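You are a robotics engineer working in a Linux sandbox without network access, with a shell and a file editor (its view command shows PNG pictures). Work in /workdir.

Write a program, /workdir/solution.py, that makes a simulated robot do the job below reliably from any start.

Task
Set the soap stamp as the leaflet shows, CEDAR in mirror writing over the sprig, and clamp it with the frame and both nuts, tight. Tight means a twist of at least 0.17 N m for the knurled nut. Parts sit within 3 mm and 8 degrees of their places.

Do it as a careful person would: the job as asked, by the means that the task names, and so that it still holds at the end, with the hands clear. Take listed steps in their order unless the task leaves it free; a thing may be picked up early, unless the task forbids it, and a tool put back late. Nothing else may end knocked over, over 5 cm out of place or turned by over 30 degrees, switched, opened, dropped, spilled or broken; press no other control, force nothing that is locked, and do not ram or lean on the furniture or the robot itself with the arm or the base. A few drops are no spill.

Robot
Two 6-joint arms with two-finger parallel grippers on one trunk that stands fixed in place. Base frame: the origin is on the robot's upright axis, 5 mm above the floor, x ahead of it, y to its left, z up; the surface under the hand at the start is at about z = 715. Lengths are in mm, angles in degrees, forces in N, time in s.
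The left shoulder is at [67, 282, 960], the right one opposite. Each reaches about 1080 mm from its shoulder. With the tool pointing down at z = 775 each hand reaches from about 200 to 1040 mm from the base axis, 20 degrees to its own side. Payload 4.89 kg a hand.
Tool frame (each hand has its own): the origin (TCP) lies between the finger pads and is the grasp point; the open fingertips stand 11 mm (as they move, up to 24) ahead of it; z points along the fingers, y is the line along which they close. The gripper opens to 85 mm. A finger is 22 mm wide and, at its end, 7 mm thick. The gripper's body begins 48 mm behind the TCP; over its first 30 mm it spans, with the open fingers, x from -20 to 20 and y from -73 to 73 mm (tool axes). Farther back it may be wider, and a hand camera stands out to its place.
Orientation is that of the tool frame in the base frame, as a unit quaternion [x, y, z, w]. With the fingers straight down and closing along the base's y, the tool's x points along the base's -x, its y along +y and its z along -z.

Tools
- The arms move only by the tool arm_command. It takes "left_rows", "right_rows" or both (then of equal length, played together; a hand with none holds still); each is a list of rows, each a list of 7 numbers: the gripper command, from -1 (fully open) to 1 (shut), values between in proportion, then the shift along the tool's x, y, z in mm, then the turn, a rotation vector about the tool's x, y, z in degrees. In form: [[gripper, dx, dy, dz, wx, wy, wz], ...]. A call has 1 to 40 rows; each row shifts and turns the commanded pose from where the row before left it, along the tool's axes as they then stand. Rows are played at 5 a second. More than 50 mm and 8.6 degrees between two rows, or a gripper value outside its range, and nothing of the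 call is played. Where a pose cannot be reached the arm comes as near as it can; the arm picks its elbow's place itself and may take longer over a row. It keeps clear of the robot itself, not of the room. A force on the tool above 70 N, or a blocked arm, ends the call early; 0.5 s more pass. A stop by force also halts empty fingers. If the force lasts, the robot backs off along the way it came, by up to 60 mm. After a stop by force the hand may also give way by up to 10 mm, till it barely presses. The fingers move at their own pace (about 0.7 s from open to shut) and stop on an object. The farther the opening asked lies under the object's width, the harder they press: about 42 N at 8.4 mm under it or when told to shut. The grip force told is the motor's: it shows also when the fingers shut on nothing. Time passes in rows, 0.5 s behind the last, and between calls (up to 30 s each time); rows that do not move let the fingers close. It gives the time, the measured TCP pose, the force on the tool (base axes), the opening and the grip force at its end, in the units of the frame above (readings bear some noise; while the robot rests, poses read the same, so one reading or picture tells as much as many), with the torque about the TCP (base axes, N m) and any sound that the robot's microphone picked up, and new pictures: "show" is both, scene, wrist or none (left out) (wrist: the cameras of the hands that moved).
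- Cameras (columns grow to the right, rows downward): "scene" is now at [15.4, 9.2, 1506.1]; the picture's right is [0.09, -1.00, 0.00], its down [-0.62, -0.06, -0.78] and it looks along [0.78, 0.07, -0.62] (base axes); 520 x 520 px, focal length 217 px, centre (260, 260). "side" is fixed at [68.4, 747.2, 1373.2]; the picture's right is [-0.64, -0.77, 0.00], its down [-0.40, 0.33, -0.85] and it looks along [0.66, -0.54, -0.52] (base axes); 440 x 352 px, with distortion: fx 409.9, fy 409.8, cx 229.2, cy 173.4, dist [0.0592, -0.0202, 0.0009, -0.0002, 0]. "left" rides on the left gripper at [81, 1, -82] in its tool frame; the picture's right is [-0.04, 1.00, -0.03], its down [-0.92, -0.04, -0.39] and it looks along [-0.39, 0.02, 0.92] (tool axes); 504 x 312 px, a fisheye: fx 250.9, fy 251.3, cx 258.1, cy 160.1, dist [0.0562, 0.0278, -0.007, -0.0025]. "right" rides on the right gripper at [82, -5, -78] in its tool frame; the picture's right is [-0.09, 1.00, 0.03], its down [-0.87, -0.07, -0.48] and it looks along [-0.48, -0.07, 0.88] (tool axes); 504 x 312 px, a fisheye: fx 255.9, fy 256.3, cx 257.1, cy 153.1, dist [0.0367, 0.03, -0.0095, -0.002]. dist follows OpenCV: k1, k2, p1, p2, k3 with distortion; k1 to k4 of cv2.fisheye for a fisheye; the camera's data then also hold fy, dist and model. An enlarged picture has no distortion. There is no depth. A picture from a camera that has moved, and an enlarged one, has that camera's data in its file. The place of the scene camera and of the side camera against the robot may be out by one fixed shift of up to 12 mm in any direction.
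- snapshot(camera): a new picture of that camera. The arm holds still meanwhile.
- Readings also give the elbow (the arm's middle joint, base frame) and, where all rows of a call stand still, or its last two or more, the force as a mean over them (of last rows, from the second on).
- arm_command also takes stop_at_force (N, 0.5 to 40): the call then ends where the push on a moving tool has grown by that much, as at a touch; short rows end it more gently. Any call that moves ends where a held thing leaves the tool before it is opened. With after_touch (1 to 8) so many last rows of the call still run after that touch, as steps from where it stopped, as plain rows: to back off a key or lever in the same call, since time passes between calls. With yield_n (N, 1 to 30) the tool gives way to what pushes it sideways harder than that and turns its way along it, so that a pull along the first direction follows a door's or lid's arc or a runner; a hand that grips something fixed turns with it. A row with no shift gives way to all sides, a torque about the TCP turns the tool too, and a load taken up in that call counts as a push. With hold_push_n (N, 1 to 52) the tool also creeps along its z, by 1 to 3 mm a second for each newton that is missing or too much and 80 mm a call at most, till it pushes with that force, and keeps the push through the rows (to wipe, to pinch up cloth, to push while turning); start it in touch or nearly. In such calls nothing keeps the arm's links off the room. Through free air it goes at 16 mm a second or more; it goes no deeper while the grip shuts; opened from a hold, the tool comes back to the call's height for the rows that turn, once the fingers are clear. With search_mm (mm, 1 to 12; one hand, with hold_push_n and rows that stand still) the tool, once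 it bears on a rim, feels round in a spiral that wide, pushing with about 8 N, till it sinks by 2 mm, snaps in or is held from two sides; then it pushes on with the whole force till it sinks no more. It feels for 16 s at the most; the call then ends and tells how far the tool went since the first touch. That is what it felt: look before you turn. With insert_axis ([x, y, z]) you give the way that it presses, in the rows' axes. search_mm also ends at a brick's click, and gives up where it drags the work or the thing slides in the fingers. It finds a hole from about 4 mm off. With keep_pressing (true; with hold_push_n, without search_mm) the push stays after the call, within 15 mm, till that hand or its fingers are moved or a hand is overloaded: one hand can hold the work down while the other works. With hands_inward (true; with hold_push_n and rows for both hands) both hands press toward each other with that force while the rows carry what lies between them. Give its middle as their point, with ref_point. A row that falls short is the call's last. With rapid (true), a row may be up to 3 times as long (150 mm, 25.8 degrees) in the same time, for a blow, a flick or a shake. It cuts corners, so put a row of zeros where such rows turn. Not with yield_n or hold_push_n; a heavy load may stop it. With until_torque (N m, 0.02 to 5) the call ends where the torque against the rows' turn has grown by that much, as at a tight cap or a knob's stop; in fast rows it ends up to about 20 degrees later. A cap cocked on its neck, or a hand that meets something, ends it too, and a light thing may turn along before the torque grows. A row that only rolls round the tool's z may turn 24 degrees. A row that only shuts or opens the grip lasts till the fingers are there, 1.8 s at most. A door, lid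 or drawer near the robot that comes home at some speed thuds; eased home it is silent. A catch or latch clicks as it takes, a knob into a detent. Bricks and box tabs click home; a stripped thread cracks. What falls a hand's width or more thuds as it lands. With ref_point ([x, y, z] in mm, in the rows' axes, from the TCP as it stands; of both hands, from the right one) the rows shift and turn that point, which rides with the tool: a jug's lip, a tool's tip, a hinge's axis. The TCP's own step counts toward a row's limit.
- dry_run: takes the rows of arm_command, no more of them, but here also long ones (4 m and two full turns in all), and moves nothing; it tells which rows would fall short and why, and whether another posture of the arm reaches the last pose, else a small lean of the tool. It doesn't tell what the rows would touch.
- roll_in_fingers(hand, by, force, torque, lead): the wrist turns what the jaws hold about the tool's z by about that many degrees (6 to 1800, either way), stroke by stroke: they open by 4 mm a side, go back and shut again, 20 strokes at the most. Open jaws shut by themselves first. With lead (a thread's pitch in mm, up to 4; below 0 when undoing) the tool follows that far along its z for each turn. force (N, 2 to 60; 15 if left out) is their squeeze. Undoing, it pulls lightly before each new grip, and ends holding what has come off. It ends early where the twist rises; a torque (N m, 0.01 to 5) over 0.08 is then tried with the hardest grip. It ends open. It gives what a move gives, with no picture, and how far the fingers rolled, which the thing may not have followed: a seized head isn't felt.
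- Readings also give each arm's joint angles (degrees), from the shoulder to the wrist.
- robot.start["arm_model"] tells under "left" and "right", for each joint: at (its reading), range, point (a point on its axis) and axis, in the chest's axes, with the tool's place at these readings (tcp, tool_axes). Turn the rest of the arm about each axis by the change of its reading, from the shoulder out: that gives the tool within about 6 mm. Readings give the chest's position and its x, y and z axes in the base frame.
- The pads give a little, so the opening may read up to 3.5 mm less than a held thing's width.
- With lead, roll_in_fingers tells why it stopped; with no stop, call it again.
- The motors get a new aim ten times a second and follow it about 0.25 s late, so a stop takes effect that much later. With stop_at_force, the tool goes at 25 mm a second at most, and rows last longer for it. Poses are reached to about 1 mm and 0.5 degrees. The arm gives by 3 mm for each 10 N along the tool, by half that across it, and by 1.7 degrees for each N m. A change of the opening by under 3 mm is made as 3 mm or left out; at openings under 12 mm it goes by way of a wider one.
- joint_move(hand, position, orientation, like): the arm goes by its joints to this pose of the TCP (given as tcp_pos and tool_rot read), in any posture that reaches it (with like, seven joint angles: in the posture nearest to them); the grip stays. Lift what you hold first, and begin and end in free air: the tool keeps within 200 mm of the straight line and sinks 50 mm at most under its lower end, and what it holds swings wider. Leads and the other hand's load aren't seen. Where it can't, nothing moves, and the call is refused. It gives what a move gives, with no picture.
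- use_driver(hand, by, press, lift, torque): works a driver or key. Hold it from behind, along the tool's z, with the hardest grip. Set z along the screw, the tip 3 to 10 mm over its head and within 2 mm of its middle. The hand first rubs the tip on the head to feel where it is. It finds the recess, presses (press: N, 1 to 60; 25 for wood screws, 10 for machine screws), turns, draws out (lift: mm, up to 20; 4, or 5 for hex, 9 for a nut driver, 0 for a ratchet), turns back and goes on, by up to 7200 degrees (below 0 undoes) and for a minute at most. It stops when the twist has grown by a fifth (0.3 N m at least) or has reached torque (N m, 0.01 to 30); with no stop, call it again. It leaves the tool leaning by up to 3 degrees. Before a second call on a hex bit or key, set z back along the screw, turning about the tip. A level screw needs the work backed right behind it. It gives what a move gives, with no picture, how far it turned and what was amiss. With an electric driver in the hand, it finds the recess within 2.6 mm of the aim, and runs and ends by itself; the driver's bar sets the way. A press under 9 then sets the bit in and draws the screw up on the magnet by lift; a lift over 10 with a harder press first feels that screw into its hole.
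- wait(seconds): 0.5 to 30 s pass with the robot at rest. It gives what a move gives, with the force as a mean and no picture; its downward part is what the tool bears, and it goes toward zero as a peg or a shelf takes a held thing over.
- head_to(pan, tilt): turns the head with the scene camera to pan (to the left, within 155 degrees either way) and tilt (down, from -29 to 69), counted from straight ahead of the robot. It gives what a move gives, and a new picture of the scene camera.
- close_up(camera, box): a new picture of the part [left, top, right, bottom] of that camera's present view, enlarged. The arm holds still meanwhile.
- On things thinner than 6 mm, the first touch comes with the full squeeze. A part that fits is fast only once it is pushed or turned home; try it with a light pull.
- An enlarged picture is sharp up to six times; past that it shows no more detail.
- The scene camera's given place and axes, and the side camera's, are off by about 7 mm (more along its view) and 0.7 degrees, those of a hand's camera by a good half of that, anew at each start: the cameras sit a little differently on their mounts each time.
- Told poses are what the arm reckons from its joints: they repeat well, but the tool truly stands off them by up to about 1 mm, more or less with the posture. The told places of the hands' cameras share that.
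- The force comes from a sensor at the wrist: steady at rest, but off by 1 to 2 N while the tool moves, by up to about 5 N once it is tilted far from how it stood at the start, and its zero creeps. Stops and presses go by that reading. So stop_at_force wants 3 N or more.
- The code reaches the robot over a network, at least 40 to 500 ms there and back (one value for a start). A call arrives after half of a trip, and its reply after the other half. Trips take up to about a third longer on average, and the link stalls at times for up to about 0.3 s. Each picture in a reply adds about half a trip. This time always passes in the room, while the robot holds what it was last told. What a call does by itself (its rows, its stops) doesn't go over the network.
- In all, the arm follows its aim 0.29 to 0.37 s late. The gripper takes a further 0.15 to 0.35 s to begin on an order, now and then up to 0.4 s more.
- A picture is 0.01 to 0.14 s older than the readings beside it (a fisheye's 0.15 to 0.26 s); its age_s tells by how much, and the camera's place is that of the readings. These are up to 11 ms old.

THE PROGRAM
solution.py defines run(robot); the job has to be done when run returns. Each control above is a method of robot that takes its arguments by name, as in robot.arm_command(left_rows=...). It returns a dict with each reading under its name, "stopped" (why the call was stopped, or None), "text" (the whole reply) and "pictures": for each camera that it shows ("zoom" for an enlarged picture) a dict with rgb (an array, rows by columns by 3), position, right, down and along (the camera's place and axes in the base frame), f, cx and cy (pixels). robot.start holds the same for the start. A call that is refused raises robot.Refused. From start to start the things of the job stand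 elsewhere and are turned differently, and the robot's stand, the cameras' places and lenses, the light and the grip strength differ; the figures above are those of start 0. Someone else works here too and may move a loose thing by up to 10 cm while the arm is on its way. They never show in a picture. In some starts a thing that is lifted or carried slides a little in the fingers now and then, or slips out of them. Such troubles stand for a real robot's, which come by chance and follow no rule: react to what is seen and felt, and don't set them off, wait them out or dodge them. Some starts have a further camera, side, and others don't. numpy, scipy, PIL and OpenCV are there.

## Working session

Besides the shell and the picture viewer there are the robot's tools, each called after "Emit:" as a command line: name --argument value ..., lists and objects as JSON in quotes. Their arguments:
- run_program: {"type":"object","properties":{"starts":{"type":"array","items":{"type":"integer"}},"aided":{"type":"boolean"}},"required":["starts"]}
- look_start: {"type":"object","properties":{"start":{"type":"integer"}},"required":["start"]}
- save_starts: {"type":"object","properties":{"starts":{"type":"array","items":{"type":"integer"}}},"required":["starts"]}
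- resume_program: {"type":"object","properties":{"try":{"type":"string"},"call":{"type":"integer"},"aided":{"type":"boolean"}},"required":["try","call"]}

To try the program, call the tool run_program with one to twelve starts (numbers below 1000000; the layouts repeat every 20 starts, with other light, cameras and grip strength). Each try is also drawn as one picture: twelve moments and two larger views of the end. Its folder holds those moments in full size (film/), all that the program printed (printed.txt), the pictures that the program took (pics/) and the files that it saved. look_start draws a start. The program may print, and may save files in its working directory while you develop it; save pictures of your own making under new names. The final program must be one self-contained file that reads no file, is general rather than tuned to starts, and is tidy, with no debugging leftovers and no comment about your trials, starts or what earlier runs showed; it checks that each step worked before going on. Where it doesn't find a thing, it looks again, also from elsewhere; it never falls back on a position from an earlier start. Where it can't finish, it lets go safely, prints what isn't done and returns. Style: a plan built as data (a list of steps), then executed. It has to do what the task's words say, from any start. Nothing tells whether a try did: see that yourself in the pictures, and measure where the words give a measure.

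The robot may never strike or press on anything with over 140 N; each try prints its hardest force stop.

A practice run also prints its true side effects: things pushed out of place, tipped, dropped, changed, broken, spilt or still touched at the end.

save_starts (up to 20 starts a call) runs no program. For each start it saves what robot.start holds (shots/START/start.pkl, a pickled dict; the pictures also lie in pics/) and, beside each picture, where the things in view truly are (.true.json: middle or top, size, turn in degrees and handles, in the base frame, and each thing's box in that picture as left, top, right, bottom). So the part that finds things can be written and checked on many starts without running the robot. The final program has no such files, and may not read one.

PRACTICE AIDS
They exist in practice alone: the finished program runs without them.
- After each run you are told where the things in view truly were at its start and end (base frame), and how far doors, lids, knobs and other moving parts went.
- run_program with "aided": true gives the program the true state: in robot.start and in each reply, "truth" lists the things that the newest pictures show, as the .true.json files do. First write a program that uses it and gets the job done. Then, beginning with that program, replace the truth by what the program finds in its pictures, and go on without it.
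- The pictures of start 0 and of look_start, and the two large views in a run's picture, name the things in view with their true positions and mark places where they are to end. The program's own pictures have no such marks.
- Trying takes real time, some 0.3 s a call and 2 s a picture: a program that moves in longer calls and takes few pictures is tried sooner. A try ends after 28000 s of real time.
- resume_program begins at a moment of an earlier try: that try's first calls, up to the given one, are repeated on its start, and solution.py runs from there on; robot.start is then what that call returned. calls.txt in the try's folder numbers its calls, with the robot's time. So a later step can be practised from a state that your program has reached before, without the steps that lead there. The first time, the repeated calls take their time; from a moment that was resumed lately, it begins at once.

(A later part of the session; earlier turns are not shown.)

Emit:
run_program --starts '[1,2,3,6,7,8,10,11,13,17,18,19]'

```text
start 1: the program ran to its end; ended at 3368 s after 1204 calls; force stops 0; side effects: none; picture: runs/011_start1/film.png
truly, at the start (base frame, mm): letter block middle [966.0, 279.0, 749.0], turned 153.0 degrees; letter block middle [858.0, 407.0, 749.0], turned -36.0 degrees; letter block middle [923.0, 392.0, 749.0], turned -71.0 degrees; letter block middle [776.0, 285.0, 749.0], turned -104.0 degrees; letter block middle [946.0, 326.0, 740.0], turned 22.0 degrees; sprig block middle [776.0, -231.0, 744.0], turned -34.0 degrees; clamp frame middle [936.0, -197.0, 749.0], turned -44.0 degrees; knurled nut middle [869.0, -318.0, 739.0], turned 64.0 degrees; knurled nut middle [813.0, -270.0, 739.0], turned 168.0 degrees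; type holder middle [881.0, 46.0, 752.0], turned -83.0 degrees
truly, at the end (base frame, mm): letter block middle [966.0, 279.0, 749.0], turned 153.0 degrees; letter block middle [858.0, 407.0, 749.0], turned -36.0 degrees; letter block middle [923.0, 392.0, 749.0], turned -71.0 degrees; letter block middle [776.0, 285.0, 749.0], turned -104.0 degrees; letter block middle [797.0, 37.0, 740.0], turned -152.0 degrees; sprig block middle [776.0, -231.0, 744.0], turned -34.0 degrees; clamp frame middle [936.0, -197.0, 749.0], turned -44.0 degrees; knurled nut middle [869.0, -318.0, 739.0], turned 64.0 degrees; knurled nut middle [814.0, -270.0, 739.0], turned 168.0 degrees
truly, parts that move: brown carton left wall turns from 90 (shut) to 0 (open) degrees: 2 at the start, 2 to 2 on the way, 2 at the end; brown carton back bottom flap turns from 90 (shut) to 0 (open) degrees: 0 at the start, 0 to 0 on the way, 0 at the end; brown carton front bottom flap turns from 90 (shut) to 0 (open) degrees: 0 at the start, 0 to 0 on the way, 0 at the end; brown carton left bottom flap turns from 90 (shut) to 0 (open) degrees: 0 at the start, 0 to 0 on the way, 0 at the end
set the letter R: no grip serves to set the R
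set the letter R: no grip serves to set the R
set the letter R: the letter is no longer where it was
set the letter R: no grip serves to set the R
set the letter R: no grip serves to set the R
not done: set the letter R
not done: set the letter A
not done: set the letter D
not done: set the letter E
not done: set the letter C
not done: set the sprig
not done: lay the frame on
not done: screw the left nut tight
not done: screw the right nut tight
calls 1204 pictures 433 cpu 447

start 2: the program ran to its end; ended at 1449 s after 352 calls; force stops 0; side effects: none; picture: runs/011_start2/film.png
truly, at the start (base frame, mm): letter block middle [917.0, 113.0, 740.0], turned -117.0 degrees; letter block middle [748.0, 118.0, 740.0], turned 58.0 degrees; letter block middle [919.0, 260.0, 740.0], turned 23.0 degrees; letter block middle [781.0, 211.0, 740.0], turned -141.0 degrees; letter block middle [940.0, 197.0, 740.0], turned 94.0 degrees; sprig block middle [773.0, -452.0, 740.0], turned 50.0 degrees; clamp frame middle [895.0, -354.0, 740.0], turned 86.0 degrees; knurled nut middle [685.0, -361.0, 718.0], turned 122.0 degrees; knurled nut middle [801.0, -362.0, 730.0], turned -28.0 degrees; type holder middle [857.0, -104.0, 743.0], turned -88.0 degrees
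truly, at the end (base frame, mm): letter block middle [871.0, -129.0, 752.0], turned -89.0 degrees; letter block middle [871.0, -115.0, 752.0], turned -89.0 degrees; letter block middle [870.0, -102.0, 752.0], turned -88.0 degrees; letter block middle [870.0, -89.0, 752.0], turned -88.0 degrees; letter block middle [869.0, -76.0, 752.0], turned -88.0 degrees; sprig block middle [842.0, -103.0, 752.0], turned -88.0 degrees; clamp frame middle [857.0, -102.0, 749.0], turned -88.0 degrees; knurled nut middle [859.0, -175.0, 759.0], turned -67.0 degrees; knurled nut middle [855.0, -32.0, 759.0], turned -120.0 degrees
truly, parts that move: brown carton back bottom flap turns from 90 (shut) to 0 (open) degrees: 0 at the start, 0 to 0 on the way, 0 at the end
calls 352 pictures 101 cpu 123

start 3: the program ran to its end; ended at 1311 s after 365 calls; force stops 0; side effects: none; picture: runs/011_start3/film.png
truly, at the start (base frame, mm): letter block middle [928.0, 227.0, 741.0], turned -45.0 degrees; letter block middle [822.0, 202.0, 741.0], turned -120.0 degrees; letter block middle [900.0, 387.0, 741.0], turned 40.0 degrees; letter block middle [840.0, 346.0, 741.0], turned 31.0 degrees; letter block middle [980.0, 241.0, 741.0], turned 168.0 degrees; sprig block middle [681.0, -348.0, 722.0], turned 126.0 degrees; clamp frame middle [909.0, -222.0, 741.0], turned 128.0 degrees; knurled nut middle [740.0, -193.0, 730.0], turned 172.0 degrees; knurled nut middle [812.0, -355.0, 730.0], turned 172.0 degrees; type holder middle [859.0, 23.0, 743.0], turned -93.0 degrees; type board middle [859.0, 23.0, 725.0], turned -93.0 degrees
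truly, at the end (base frame, mm): letter block middle [870.0, -2.0, 752.0], turned -93.0 degrees; letter block middle [871.0, 11.0, 752.0], turned -93.0 degrees; letter block middle [872.0, 24.0, 752.0], turned -93.0 degrees; letter block middle [872.0, 37.0, 752.0], turned -93.0 degrees; letter block middle [872.0, 50.0, 752.0], turned -93.0 degrees; sprig block middle [843.0, 24.0, 752.0], turned -93.0 degrees; clamp frame middle [858.0, 24.0, 749.0], turned -93.0 degrees; knurled nut middle [862.0, 95.0, 759.0], turned -82.0 degrees; knurled nut middle [855.0, -48.0, 759.0], turned -77.0 degrees
calls 365 pictures 103 cpu 131

start 6: the program ran to its end; ended at 1653 s after 575 calls; force stops 0; side effects: none; picture: runs/011_start6/film.png
truly, at the start (base frame, mm): letter block middle [931.0, 172.0, 745.0], turned 22.0 degrees; letter block middle [751.0, -96.0, 745.0], turned -53.0 degrees; letter block middle [939.0, 239.0, 745.0], turned -178.0 degrees; letter block middle [698.0, 236.0, 729.0], turned -87.0 degrees; letter block middle [951.0, 291.0, 745.0], turned -6.0 degrees; sprig block middle [817.0, -427.0, 740.0], turned 141.0 degrees; clamp frame middle [876.0, -263.0, 742.0], turned 157.0 degrees; knurled nut middle [889.0, -425.0, 724.0], turned -33.0 degrees; knurled nut middle [623.0, -251.0, 724.0], turned -155.0 degrees
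truly, at the end (base frame, mm): letter block middle [862.0, -48.0, 756.0], turned -89.0 degrees; letter block middle [862.0, -36.0, 756.0], turned -89.0 degrees; letter block middle [861.0, -24.0, 756.0], turned -89.0 degrees; letter block middle [861.0, -11.0, 756.0], turned -89.0 degrees; letter block middle [861.0, 1.0, 756.0], turned -89.0 degrees; sprig block middle [834.0, -25.0, 756.0], turned -89.0 degrees; clamp frame middle [770.0, -29.0, 734.0], turned -89.0 degrees; knurled nut middle [889.0, -425.0, 724.0], turned -33.0 degrees; knurled nut middle [623.0, -251.0, 724.0], turned -155.0 degrees
truly, parts that move: brown carton left wall turns from 90 (shut) to 0 (open) degrees: 2 at the start, 2 to 2 on the way, 2 at the end; brown carton left bottom flap turns from 90 (shut) to 0 (open) degrees: 0 at the start, 0 to 0 on the way, 0 at the end
set the letter R: the part slipped out of the fingers
set the letter E: the right arm was stopped on its way (stopped in row 10 (right hand): the held thing left the tool; the commanded pose is now the measured one)
lay the frame on: the right arm was stopped on its way (stopped in row 6 (right hand): the held thing left the tool; the commanded pose is now the measured one)
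lay the frame on: the right arm was stopped on its way (stopped in row 10 (right hand): the held thing left the tool; the commanded pose is now the measured one)
lay the frame on: the part has slid too far in the fingers
not done: lay the frame on
not done: screw the left nut tight
not done: screw the right nut tight
calls 575 pictures 201 cpu 288

start 7: the program ran to its end; ended at 1125 s after 373 calls; force stops 0; side effects: none; picture: runs/011_start7/film.png
truly, at the start (base frame, mm): letter block middle [948.0, 413.0, 740.0], turned 55.0 degrees; letter block middle [821.0, -3.0, 740.0], turned -131.0 degrees; letter block middle [890.0, 460.0, 740.0], turned 94.0 degrees; letter block middle [771.0, 377.0, 740.0], turned 33.0 degrees; letter block middle [924.0, 504.0, 740.0], turned 118.0 degrees; sprig block middle [774.0, -136.0, 735.0], turned 11.0 degrees; clamp frame middle [953.0, -105.0, 740.0], turned -85.0 degrees; knurled nut middle [923.0, -296.0, 719.0], turned -112.0 degrees; knurled nut middle [899.0, -167.0, 730.0], turned -179.0 degrees
truly, at the end (base frame, mm): letter block middle [898.0, 102.0, 752.0], turned -84.0 degrees; letter block middle [897.0, 115.0, 752.0], turned -85.0 degrees; letter block middle [896.0, 128.0, 752.0], turned -85.0 degrees; letter block middle [895.0, 140.0, 752.0], turned -85.0 degrees; letter block middle [893.0, 152.0, 752.0], turned -85.0 degrees; sprig block middle [869.0, 125.0, 752.0], turned -84.0 degrees; clamp frame middle [953.0, -104.0, 740.0], turned -85.0 degrees; knurled nut middle [923.0, -296.0, 719.0], turned -112.0 degrees; knurled nut middle [899.0, -167.0, 730.0], turned -179.0 degrees
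truly, parts that move: brown carton left bottom flap turns from 90 (shut) to 0 (open) degrees: 0 at the start, 0 to 0 on the way, 0 at the end; brown carton back top flap turns from 90 (shut) to 0 (open) degrees: 0 at the start, 0 to 0 on the way, 0 at the end
lay the frame on: no grip gets at the frame
lay the frame on: no grip gets at the frame
lay the frame on: no grip gets at the frame
lay the frame on: no grip gets at the frame
lay the frame on: no grip gets at the frame
not done: lay the frame on
not done: screw the left nut tight
not done: screw the right nut tight
calls 373 pictures 142 cpu 180

start 8: the program ran to its end; ended at 1587 s after 468 calls; force stops 0; side effects: none; picture: runs/011_start8/film.png
truly, at the start (base frame, mm): letter block middle [789.0, 167.0, 745.0], turned 85.0 degrees; letter block middle [624.0, -97.0, 745.0], turned 90.0 degrees; letter block middle [835.0, 278.0, 745.0], turned 131.0 degrees; letter block middle [768.0, 387.0, 745.0], turned 32.0 degrees; letter block middle [794.0, 363.0, 745.0], turned -25.0 degrees; sprig block middle [573.0, -192.0, 739.0], turned 14.0 degrees; clamp frame middle [756.0, -255.0, 745.0], turned -142.0 degrees; knurled nut middle [548.0, -303.0, 724.0], turned 164.0 degrees; knurled nut middle [718.0, -414.0, 724.0], turned 124.0 degrees; type holder middle [730.0, -1.0, 748.0], turned -95.0 degrees; type board middle [730.0, -1.0, 730.0], turned -95.0 degrees; stamp leaflet middle [999.0, 347.0, 851.0], turned -95.0 degrees; teal t-shirt middle [973.0, -118.0, 751.0], its own corners (two of the hem, then the upper outer ends) [[1051.0, -116.0, 720.0], [990.0, -127.0, 720.0], [958.0, -26.0, 720.0], [1031.0, -194.0, 720.0]], the middle of its top edge [897.0, -75.0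, 725.0], 20% lying open
truly, at the end (base frame, mm): letter block middle [740.0, -26.0, 757.0], turned -95.0 degrees; letter block middle [742.0, -14.0, 757.0], turned -95.0 degrees; letter block middle [743.0, -1.0, 757.0], turned -95.0 degrees; letter block middle [744.0, 11.0, 757.0], turned -95.0 degrees; letter block middle [745.0, 24.0, 757.0], turned -95.0 degrees; sprig block middle [715.0, 0.0, 757.0], turned -96.0 degrees; clamp frame middle [730.0, 0.0, 754.0], turned -95.0 degrees; knurled nut middle [737.0, 68.0, 763.0], turned -106.0 degrees; knurled nut middle [649.0, 6.0, 735.0], turned 92.0 degrees
lay the frame on: the part slipped out of the fingers
screw the right nut tight: the nut is not seen in the fingers
screw the right nut tight: the nut is not seen in the fingers
screw the right nut tight: the nut is not seen in the fingers
screw the right nut tight: the nut is not seen in the fingers
not done: screw the right nut tight
calls 468 pictures 147 cpu 221

start 10: the program ran to its end; ended at 1567 s after 531 calls; force stops 0; side effects: none; picture: runs/011_start10/film.png
truly, at the start (base frame, mm): letter block middle [887.0, 152.0, 739.0], turned -86.0 degrees; letter block middle [715.0, -36.0, 739.0], turned 15.0 degrees; letter block middle [908.0, 356.0, 739.0], turned -116.0 degrees; letter block middle [726.0, 321.0, 739.0], turned -160.0 degrees; letter block middle [933.0, 331.0, 739.0], turned -34.0 degrees; sprig block middle [655.0, -305.0, 733.0], turned -157.0 degrees; clamp frame middle [842.0, -239.0, 739.0], turned -93.0 degrees; knurled nut middle [712.0, -415.0, 718.0], turned -81.0 degrees; knurled nut middle [662.0, -368.0, 723.0], turned -82.0 degrees; stamp leaflet middle [1077.0, 359.0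, 845.0], turned -94.0 degrees; type holder middle [807.0, -2.0, 742.0], turned -93.0 degrees; type board middle [807.0, -2.0, 724.0], turned -93.0 degrees
truly, at the end (base frame, mm): letter block middle [817.0, -25.0, 750.0], turned -93.0 degrees; letter block middle [818.0, -12.0, 750.0], turned -93.0 degrees; letter block middle [818.0, 0.0, 750.0], turned -93.0 degrees; letter block middle [819.0, 12.0, 750.0], turned -93.0 degrees; letter block middle [819.0, 24.0, 750.0], turned -93.0 degrees; sprig block middle [791.0, 0.0, 750.0], turned -93.0 degrees; clamp frame middle [806.0, 0.0, 747.0], turned -93.0 degrees; knurled nut middle [712.0, -415.0, 718.0], turned -81.0 degrees; knurled nut middle [727.0, 2.0, 735.0], turned -110.0 degrees
truly, parts that move: brown carton back top flap turns from 90 (shut) to 0 (open) degrees: 0 at the start, 0 to 0 on the way, 0 at the end; brown carton back wall turns from 90 (shut) to 0 (open) degrees: 178 at the start, 178 to 178 on the way, 178 at the end
set the letter A: the left arm was stopped on its way (stopped in row 5 (left hand): the held thing left the tool; the commanded pose is now the measured one)
screw the left nut tight: the nut is not seen in the fingers
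screw the left nut tight: the nut is not seen in the fingers
screw the left nut tight: the nut is not seen in the fingers
screw the left nut tight: the nut is not seen in the fingers
not done: screw the left nut tight
not done: screw the right nut tight
calls 531 pictures 172 cpu 235

start 11: the program ran to its end; ended at 1572 s after 334 calls; force stops 0; side effects: none; picture: runs/011_start11/film.png
truly, at the start (base frame, mm): letter block middle [744.0, 330.0, 741.0], turned 56.0 degrees; letter block middle [604.0, 222.0, 741.0], turned -22.0 degrees; letter block middle [796.0, 155.0, 741.0], turned 78.0 degrees; letter block middle [663.0, 300.0, 741.0], turned -9.0 degrees; letter block middle [822.0, 149.0, 741.0], turned -57.0 degrees; sprig block middle [612.0, -257.0, 737.0], turned -162.0 degrees; clamp frame middle [780.0, -268.0, 741.0], turned 117.0 degrees; knurled nut middle [720.0, -432.0, 720.0], turned -55.0 degrees; knurled nut middle [608.0, -310.0, 720.0], turned 146.0 degrees; stamp leaflet middle [946.0, 361.0, 847.0], turned -87.0 degrees; type holder middle [723.0, -16.0, 743.0], turned -87.0 degrees; type board middle [723.0, -16.0, 726.0], turned -87.0 degrees
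truly, at the end (base frame, mm): 
screw the right nut tight: the nut does not tighten
Traceback (most recent call last):
  File "solution.py", line 1569, in run
    try: _run(_Robot(robot))
         ~~~~^^^^^^^^^^^^^^^
  File "solution.py", line 1470, in run
    if attempt(step.title, step.action, bench, step.seat):
       ~~~~~~~^^^^^^^^^^^^^^^^^^^^^^^^^^^^^^^^^^^^^^^^^^^
  File "solution.py", line 1459, in attempt
    action(bench, *arguments)
    ~~~~~~^^^^^^^^^^^^^^^^^^^
  File "solution.py", line 1396, in screw_nut
    grasp(bench, nut, move)
    ^^^^^
NameError: name 'grasp' is not defined

calls 334 pictures 95 cpu 158

start 13: the program ran to its end; ended at 1278 s after 395 calls; force stops 0; side effects: none; picture: runs/011_start13/film.png
truly, at the start (base frame, mm): letter block middle [958.0, 450.0, 739.0], turned -64.0 degrees; letter block middle [875.0, 204.0, 739.0], turned 101.0 degrees; letter block middle [959.0, 390.0, 739.0], turned 3.0 degrees; letter block middle [790.0, 426.0, 739.0], turned -176.0 degrees; letter block middle [964.0, 305.0, 739.0], turned 114.0 degrees; sprig block middle [863.0, -99.0, 739.0], turned 93.0 degrees; clamp frame middle [979.0, -118.0, 739.0], turned 50.0 degrees; knurled nut middle [910.0, -320.0, 718.0], turned 92.0 degrees; knurled nut middle [823.0, -140.0, 729.0], turned 103.0 degrees
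truly, at the end (base frame, mm): letter block middle [916.0, 76.0, 750.0], turned -87.0 degrees; letter block middle [916.0, 89.0, 750.0], turned -87.0 degrees; letter block middle [916.0, 101.0, 750.0], turned -87.0 degrees; letter block middle [915.0, 113.0, 750.0], turned -87.0 degrees; letter block middle [914.0, 125.0, 750.0], turned -87.0 degrees; sprig block middle [889.0, 99.0, 750.0], turned -87.0 degrees; clamp frame middle [979.0, -118.0, 739.0], turned 50.0 degrees; knurled nut middle [910.0, -320.0, 718.0], turned 92.0 degrees; knurled nut middle [823.0, -140.0, 729.0], turned 103.0 degrees
truly, parts that move: brown carton left wall turns from 90 (shut) to 0 (open) degrees: 2 at the start, 2 to 2 on the way, 2 at the end; brown carton back wall turns from 90 (shut) to 0 (open) degrees: 178 at the start, 178 to 178 on the way, 178 at the end; brown carton back bottom flap turns from 90 (shut) to 0 (open) degrees: 0 at the start, 0 to 0 on the way, 0 at the end; brown carton left bottom flap turns from 90 (shut) to 0 (open) degrees: 0 at the start, 0 to 0 on the way, 0 at the end
lay the frame on: no grip gets at the frame
lay the frame on: no grip gets at the frame
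lay the frame on: no grip gets at the frame
lay the frame on: no grip gets at the frame
lay the frame on: no grip gets at the frame
not done: lay the frame on
not done: screw the left nut tight
not done: screw the right nut tight
calls 395 pictures 148 cpu 213

start 17: the program ran to its end; ended at 1066 s after 309 calls; force stops 0; side effects: none; picture: runs/011_start17/film.png
truly, at the start (base frame, mm): letter block middle [782.0, 160.0, 746.0], turned 83.0 degrees; letter block middle [624.0, -66.0, 746.0], turned 86.0 degrees; letter block middle [834.0, 169.0, 746.0], turned 42.0 degrees; letter block middle [697.0, 339.0, 746.0], turned -81.0 degrees; letter block middle [783.0, 320.0, 746.0], turned 135.0 degrees; sprig block middle [582.0, -412.0, 735.0], turned -53.0 degrees; clamp frame middle [736.0, -268.0, 746.0], turned -51.0 degrees; knurled nut middle [664.0, -423.0, 725.0], turned -151.0 degrees; knurled nut middle [702.0, -364.0, 736.0], turned 71.0 degrees; type holder middle [719.0, -5.0, 749.0], turned -97.0 degrees; type board middle [719.0, -5.0, 731.0], turned -97.0 degrees
truly, at the end (base frame, mm): letter block middle [727.0, -30.0, 758.0], turned -97.0 degrees; letter block middle [730.0, -17.0, 758.0], turned -97.0 degrees; letter block middle [731.0, -5.0, 758.0], turned -97.0 degrees; letter block middle [732.0, 7.0, 758.0], turned -97.0 degrees; letter block middle [733.0, 20.0, 758.0], turned -97.0 degrees; sprig block middle [703.0, -2.0, 758.0], turned -97.0 degrees; clamp frame middle [718.0, -4.0, 755.0], turned 83.0 degrees; knurled nut middle [664.0, -423.0, 725.0], turned -151.0 degrees; knurled nut middle [726.0, 64.0, 765.0], turned 157.0 degrees; type holder middle [718.0, -4.0, 749.0], turned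 -97.0 degrees; type board middle [719.0, -5.0, 731.0], turned -97.0 degrees; teal t-shirt middle [958.0, -130.0, 752.0], its own corners (two of the hem, then the upper outer ends) [[1036.0, -130.0, 721.0], [974.0, -140.0, 721.0], [945.0, -37.0, 721.0], [1013.0, -207.0, 721.0]], the middle of its top edge [883.0, -85.0, 726.0], 20% lying open; cedar block middle [1002.0, 33.0, 731.0], turned 137.0 degrees
truly, parts that move: brown carton back wall turns from 90 (shut) to 0 (open) degrees: 178 at the start, 178 to 178 on the way, 178 at the end; brown carton back bottom flap turns from 90 (shut) to 0 (open) degrees: 0 at the start, 0 to 0 on the way, 0 at the end
screw the left nut tight: the nut does not tighten
Traceback (most recent call last):
  File "solution.py", line 1569, in run
    try: _run(_Robot(robot))
         ~~~~^^^^^^^^^^^^^^^
  File "solution.py", line 1470, in run
    if attempt(step.title, step.action, bench, step.seat):
       ~~~~~~~^^^^^^^^^^^^^^^^^^^^^^^^^^^^^^^^^^^^^^^^^^^
  File "solution.py", line 1459, in attempt
    action(bench, *arguments)
    ~~~~~~^^^^^^^^^^^^^^^^^^^
  File "solution.py", line 1396, in screw_nut
    grasp(bench, nut, move)
    ^^^^^
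NameError: name 'grasp' is not defined

calls 309 pictures 90 cpu 148

start 18: the program ran to its end; ended at 2091 s after 600 calls; force stops 0; side effects: none; picture: runs/011_start18/film.png
truly, at the start (base frame, mm): letter block middle [839.0, 280.0, 737.0], turned -33.0 degrees; letter block middle [900.0, 53.0, 726.0], turned 154.0 degrees; letter block middle [788.0, 104.0, 737.0], turned -113.0 degrees; letter block middle [768.0, 239.0, 737.0], turned 140.0 degrees; letter block middle [907.0, 203.0, 717.0], turned -165.0 degrees; sprig block middle [662.0, -335.0, 733.0], turned -8.0 degrees; clamp frame middle [847.0, -277.0, 737.0], turned 97.0 degrees; knurled nut middle [695.0, -453.0, 716.0], turned 57.0 degrees; knurled nut middle [782.0, -293.0, 727.0], turned 26.0 degrees; stamp leaflet middle [1010.0, 339.0, 843.0], turned -86.0 degrees; type holder middle [779.0, -42.0, 740.0], turned -87.0 degrees; type board middle [779.0, -42.0, 722.0], turned -87.0 degrees
truly, at the end (base frame, mm): letter block middle [793.0, -65.0, 749.0], turned -88.0 degrees; letter block middle [793.0, -53.0, 749.0], turned -88.0 degrees; letter block middle [792.0, -41.0, 749.0], turned -88.0 degrees; letter block middle [792.0, -28.0, 749.0], turned -88.0 degrees; letter block middle [791.0, -16.0, 749.0], turned -88.0 degrees; sprig block middle [765.0, -42.0, 749.0], turned -88.0 degrees; clamp frame middle [780.0, -41.0, 746.0], turned -87.0 degrees; knurled nut middle [783.0, -110.0, 755.0], turned -85.0 degrees; knurled nut middle [777.0, 27.0, 755.0], turned 159.0 degrees
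truly, parts that move: brown carton back bottom flap turns from 90 (shut) to 0 (open) degrees: 0 at the start, 0 to 0 on the way, 0 at the end
set the letter R: the fingers did not get round the letter
set the letter R: the fingers did not get round the letter
set the letter R: the letter is no longer where it was
calls 600 pictures 209 cpu 229

start 19: the program ran to its end; ended at 1740 s after 506 calls; force stops 0; side effects: none; picture: runs/011_start19/film.png
truly, at the start (base frame, mm): letter block middle [781.0, 188.0, 744.0], turned -4.0 degrees; letter block middle [861.0, 90.0, 728.0], turned 99.0 degrees; letter block middle [802.0, 124.0, 744.0], turned -79.0 degrees; letter block middle [548.0, 203.0, 724.0], turned -141.0 degrees; letter block middle [728.0, 329.0, 744.0], turned 89.0 degrees; sprig block middle [604.0, -365.0, 733.0], turned 152.0 degrees; clamp frame middle [785.0, -282.0, 744.0], turned -85.0 degrees; knurled nut middle [648.0, -257.0, 734.0], turned -110.0 degrees; knurled nut middle [700.0, -335.0, 734.0], turned -118.0 degrees; type holder middle [718.0, -50.0, 747.0], turned -85.0 degrees; type board middle [718.0, -50.0, 729.0], turned -85.0 degrees; teal t-shirt middle [977.0, -123.0, 750.0], its own corners (two of the hem, then the upper outer ends) [[1053.0, -107.0, 719.0], [995.0, -129.0, 719.0], [946.0, -35.0, 719.0], [1047.0, -188.0, 719.0]], the middle of its top edge [895.0, -94.0, 724.0], 20% lying open; stamp leaflet middle [928.0, 334.0, 850.0], turned -85.0 degrees; cedar block middle [948.0, 21.0, 728.0], turned 76.0 degrees
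truly, at the end (base frame, mm): letter block middle [731.0, -75.0, 756.0], turned -86.0 degrees; letter block middle [730.0, -62.0, 756.0], turned -84.0 degrees; letter block middle [729.0, -49.0, 756.0], turned -85.0 degrees; letter block middle [728.0, -37.0, 756.0], turned -85.0 degrees; letter block middle [727.0, -24.0, 756.0], turned -85.0 degrees; sprig block middle [702.0, -52.0, 756.0], turned -85.0 degrees; clamp frame middle [718.0, -50.0, 753.0], turned 95.0 degrees; knurled nut middle [711.0, 17.0, 762.0], turned -167.0 degrees; knurled nut middle [723.0, -119.0, 762.0], turned -169.0 degrees
screw the right nut tight: the nut is not seen in the fingers
screw the right nut tight: the nut is not seen in the fingers
screw the right nut tight: the part has slid too far in the fingers
calls 506 pictures 151 cpu 228
```

```bash
cd /workdir; ls; wc -l src/*; cat src/h_job.py
```

```text
build.sh
dev
pics
runs
shots
solution.py
src
start0
tools_truth.py
trace.txt
   41 src/a2_const.py
   15 src/a_head.py
   60 src/b_geometry.py
  187 src/c_shapes.py
  338 src/d_vision.py
  189 src/e_arm.py
  267 src/f_bench.py
  108 src/g_grasp.py
  275 src/h_job.py
 1480 total


# ---------------------------------------------------------------- handling

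def take(bench, part, move):
    """Grips a part, after a last look that it still lies there, and lifts it."""
    arm, grip = move.arm, move.grip
    bench.travel(arm, arm.within_reach(backed(part.at @ grip.tool, 40)))
    view = arm.close_up(part.points, 10)
    cover = arm.fingers() + solid_of(bench.things(without=part)).near(part.place, 100)
    part.at, share = fit(part.shape, part.at, [view], 2, (1, 1, 0.03, 0.03, 0.03, 0.5), cover)
    if share < 0.58:
        raise Mishap(f"the {part.shape.kind} is no longer where it was")
    tool = part.at @ grip.tool
    arm.set_fingers(move.opening)
    for distance, stride in ((22, 4), (0, 2)):
        if arm.follow([backed(tool, distance)], stride, stop_at_force=6):
            break
    if length(difference(arm.tool, tool)[:3]) > 3:
        raise Mishap(f"the fingers did not get round the {part.shape.kind}")
    arm.set_fingers(grip.width - 10)
    if not -4.5 < arm.gap - grip.width < 2:
        raise Mishap(f"the fingers did not shut squarely on the {part.shape.kind}")
    bench.loose.remove(part)
    arm.load = Thing(part.shape, shift(*difference(arm.tool, tool)[:3] * [1, 0, 1]) @ inverse(grip.tool), part.name)
    arm.follow([arm.within_reach(backed(arm.tool, 25))], stride=5, pause=0)
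    check_hold(move)


def check_hold(move):
    if move.arm.gap < move.grip.width - 5:
        move.arm.load = None
        raise Mishap("the part slipped out of the fingers")


def let_go(arm):
    """Opens the fingers a little and draws the hand back."""
    arm.load = None
    arm.set_fingers(max(arm.opening, arm.gap + RELEASE * (arm.gap > arm.opening + 2)))
    arm.follow([arm.within_reach(backed(arm.tool, 30))], stride=6)


def sight_load(bench, arm):
    """Measures how the part lies in the fingers, with both hands' cameras and against the holder."""
    load = arm.load
    between = ((arm.tool @ load.at)[:3, 3] + bench.holder.place) / 2
    views = [bench.look(bench.other(arm), between, 110, 25 * np.sign(arm.base[1]), 55, 330, alone=False),
             arm.close_up(np.vstack([apply(arm.tool, load.points), bench.holder.points]), 12)]
    for view in views:
        bench.anchor(view, arm.fingers() + load.solid.moved(arm.tool) + solid_of(bench.stamp.values()))
    at = arm.tool @ load.at
    options = dict(spreads=(2, 1, 2, 0.1, 2, 0.2), cover=arm.fingers(), axes=arm.tool)
    seen, share = fit(load.shape, at, views, 1.5, **options)
    attitudes = [pose((arm.tool @ turn(y=angle) @ load.at)[:3, :3]) for angle in range(-40, 41, 2)]
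    places = apply(pose(arm.tool[:3, :3], at[:3, 3]), grid(0, (14, 1, 14), 0.5))
    slid, better = locate([load.shape], views, attitudes, places, 1.2, **options)
    if max(share, better) < 0.55:
        raise Mishap(f"the {load.shape.kind} is not seen in the fingers")
    load.at = inverse(arm.tool) @ (slid.at if better > share + 0.05 else seen)


def free_spot(bench, shape, without=None):
    """The emptiest place on the board in front of the holder."""
    spots = apply(bench.board.at, np.array([[x, -85, BOARD] for x in range(-140, 101, 20)]) * bench.scale)
    span = np.outer(np.linspace(-1, 1, 7) * shape.points[:, 0].max(), bench.board.at[:3, 0])
    loose = solid_of(part for part in bench.loose if part is not without)
    return max(spots, key=lambda spot: min(*loose.distance(spot + span), 100) - length(spot - bench.holder.place) / 20)


def resting(shape, spot, attitudes):
    """The poses in which a shape rests on a spot in these attitudes."""
    return [shift(*spot - UP * apply(attitude, shape.points)[:, 2].min()) @ attitude for attitude in attitudes]


def restage(bench, part):
    """Puts a part down where both hands get at it well, upright if that can be done in one go."""
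    kind, spot = part.shape.kind, free_spot(bench, part.shape, part)
    if kind == "frame":
        stages = [equivalents(part.shape, pose(bench.board.at[:3, :3]))]
    elif kind == "nut":
        stages = [equivalents(part.shape, turn()), turns([(turn(y=90), 360), (turn(y=-90), 360)], 20)]
    else:
        lying = [turn(y=90), turn(y=-90), turn(x=98), turn(x=-98)]
        stages = [turns([(tip, 360) for tip in tips], 20) for tips in ([turn()], lying, [turn(x=180)])]
    moves = (choose_move(bench, part, resting(part.shape, spot, attitudes)) for attitudes in stages)
    move = next(filter(None, moves), None)
    if not move:
        raise Mishap(f"no grip gets at the {kind}")
    arm = move.arm
    take(bench, part, move)
    bench.travel(arm, shift(z=25) @ move.goal @ inverse(arm.load.at))
    check_hold(move)
    sight_load(bench, arm)
    tool = move.goal @ inverse(arm.load.at)
    arm.follow([shift(z=20) @ tool, shift(z=5) @ tool], stride=4, stop_at_force=8)
    arm.follow([shift(z=-3) @ tool], stride=0.8, stop_at_force=4)
    let_go(arm)
    if not bench.inspect(move.goal[:3, 3], [kind]):
        raise Mishap(f"the {kind} did not stay where it was put down")


def find(bench, seat):
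    """A loose part for the seat, or else a block that may turn out to be it once it stands up."""
    for by_hand in (False, True):
        bench.take_stock(by_hand)
        likely = [part for part in bench.loose if part.shape is bench.shape_of(seat) and part.name in (seat.name, None)]
        if likely:
            return min(likely, key=lambda part: (part.name is None, length(part.place - bench.holder.place)))
    raise Mishap(f"the {seat.name} is not found")


def fetch(bench, seat, leans):
    """Takes the seat's part in a grip that serves to set it, regripping by way of the board if need be."""
    for _ in range(7):
        part = find(bench, seat)
        move = part.name and choose_move(bench, part, equivalents(part.shape, bench.pose_of(seat)), leans)
        if move:
            take(bench, part, move)
            return move
        restage(bench, part)
    raise Mishap(f"no grip serves to set the {seat.name}")


def lower_in(bench, move, hover, gates, end, offset=0.0):
    """Lowers the held part from one height over its goal to another, so far off along the holder's x.

    It goes slowly through the gates, the heights at which it enters something.
    """
    arm, along = move.arm, bench.holder.at[:3, 0]

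    def tool(height, aside=(0, 0)):
        return shift(*offset * along + [*aside, height]) @ move.goal @ inverse(arm.load.at)

    legs = [leg for gate in gates for leg in ((gate + 2.5, 4), (gate - 2, 1.2))] + [(end, 1.4)]
    bench.travel(arm, arm.within_reach(tool(hover)))
    for aside in ((0, 0), (0, 0), (0.9, 0), (-0.9, 0), (0, 0.9), (0, -0.9)):
        check_hold(move)
        sight_load(bench, arm)
        if room(arm, tool(0), (move.grip.width,), bench.obstacles()) < -0.5 or arm.posture(tool(0))[1] < 0:
            raise Mishap("the part has slid too far in the fingers")
        for height, stride in legs:
            if arm.follow([tool(height, aside)], stride, stop_at_force=9):
                break
        check_hold(move)
        if arm.tool[2, 3] - tool(0)[2, 3] < max(end, 0) + 2.2:
            return
        arm.follow([shift(z=tool(hover)[2, 3] - arm.tool[2, 3]) @ arm.tool], stride=5, pause=3)
    raise Mishap("the part does not go into its seat")


def leave_in(bench, arm, seat):
    """Lets go of the part and makes sure that it is in its seat."""
    let_go(arm)
    bench.stamp[seat] = Thing(bench.shape_of(seat), bench.pose_of(seat), seat.name)
    bench.check_stamp(arm)
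    if seat not in bench.stamp:
        raise Mishap(f"the {seat.name} is not seen in its seat")


def set_letter(bench, seat):
    """Lowers a letter into the row with a gap, then slides it up to its left neighbour if others follow."""
    move = fetch(bench, seat, LEANS[:7])
    arm, last = move.arm, seat is ROW[-1]
    lower_in(bench, move, 42, (30, POCKET), 2.5, offset=1.1 if last else 3)
    if not last:
        arm.follow([shift(*-6 * bench.holder.at[:3, 0]) @ arm.aim], stride=0.5, stop_at_force=5)
    arm.follow([shift(z=-5) @ arm.aim], stride=0.8, stop_at_force=6)
    leave_in(bench, arm, seat)


def set_sprig(bench, seat):
    move = fetch(bench, seat, LEANS[:7])
    lower_in(bench, move, 42, (POCKET,), -1.5)
    leave_in(bench, move.arm, seat)


def lay_frame(bench, seat):
    move = fetch(bench, seat, LEANS[:6])
    lower_in(bench, move, 36, (22,), -1.5)
    leave_in(bench, move.arm, seat)


def screw_nut(bench, seat):
    """Sets a nut on its stud, unless one stands there, and turns it down till it is tight."""
    if seat in bench.stamp:
        nut = bench.stamp[seat]
        nut.at = shift(z=nut.place[2] - bench.pose_of(seat)[2, 3]) @ bench.pose_of(seat)
        move = choose_move(bench, nut, [bench.pose_of(seat)], LEANS[:2])
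        if not move:
            raise Mishap("no grip gets at the nut on its stud")
        grasp(bench, nut, move)
    else:
        move = fetch(bench, seat, LEANS[:2])
        rise = (STUD_TOP - POCKET) * bench.scale
        lower_in(bench, move, rise + 14, (rise,), rise - 3.7)
    move.arm.load = None
    if not any(move.arm.screw() for _ in range(6)):
        raise Mishap("the nut does not tighten")
    leave_in(bench, move.arm, seat)
    if bench.stamp[seat].place[2] > bench.pose_of(seat)[2, 3] + 1.5:
        raise Mishap("the nut binds before it is down")


# ---------------------------------------------------------------- the plan

@dataclass(frozen=True)
class Step:
    title: str
    action: object
    seat: Seat = None


PLAN = [
    Step("measure the holder", lambda bench, _: bench.measure()),
    *(Step(f"set the letter {seat.name}", set_letter, seat) for seat in ROW),
    Step("set the sprig", set_sprig, SPRIG),
    Step("lay the frame on", lay_frame, FRAME),
    *(Step(f"screw the {side} nut tight", screw_nut, seat) for side, seat in NUTS.items()),
]


def pending(bench, finished):
    """The steps that are left. A filled seat speaks for itself, but not for a nut's tightness."""
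    def holds(step):
        felt = step in finished or step.action in (set_letter, set_sprig, lay_frame)
        return felt and (step.seat is None or step.seat in bench.stamp)

    return [step for step in PLAN if not holds(step)]


def free_hands(bench):
    """Puts down what a hand still holds and draws both hands back."""
    for arm in bench.arms:
        if arm.load and arm.gap > arm.opening + 3:
            arm.follow([arm.within_reach(shift(z=40) @ arm.tool)], stride=6)
            points = apply(arm.tool, arm.load.points)
            lowest = np.r_[points.mean(0)[:2], points[:, 2].min()]
            bench.travel(arm, shift(*free_spot(bench, arm.load.shape) + 30 * UP - lowest) @ arm.tool)
            arm.follow([shift(z=-45) @ arm.tool], stride=1.5, stop_at_force=4)
        if arm.opening < FULL_OPENING:
            let_go(arm)


def recover(bench):
    """Frees the hands and forgets where the parts were, so that they are looked for afresh."""
    free_hands(bench)
    bench.loose = []
    if bench.shapes:
        bench.check_stamp(bench.nearest_arm(bench.holder.place))


def attempt(title, action, bench, *arguments):
    try:
        action(bench, *arguments)
    except (Mishap, bench.robot.Refused) as trouble:
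        print(f"{title}: {trouble}")
        return False
    return True


def run(robot):
    bench, finished, mishaps = Bench(robot), set(), 0
    while mishaps < PATIENCE and (steps := pending(bench, finished)):
        step = steps[0]
        if attempt(step.title, step.action, bench, step.seat):
            finished.add(step)
            print("done:", step.title)
        else:
            mishaps += 1
            if not any(attempt("recover", recover, bench) for _ in range(3)):
                break
    attempt("free the hands", free_hands, bench)
    attempt("park the hands", Bench.park, bench, *bench.arms)
    for step in pending(bench, finished):
        print("not done:", step.title)
```

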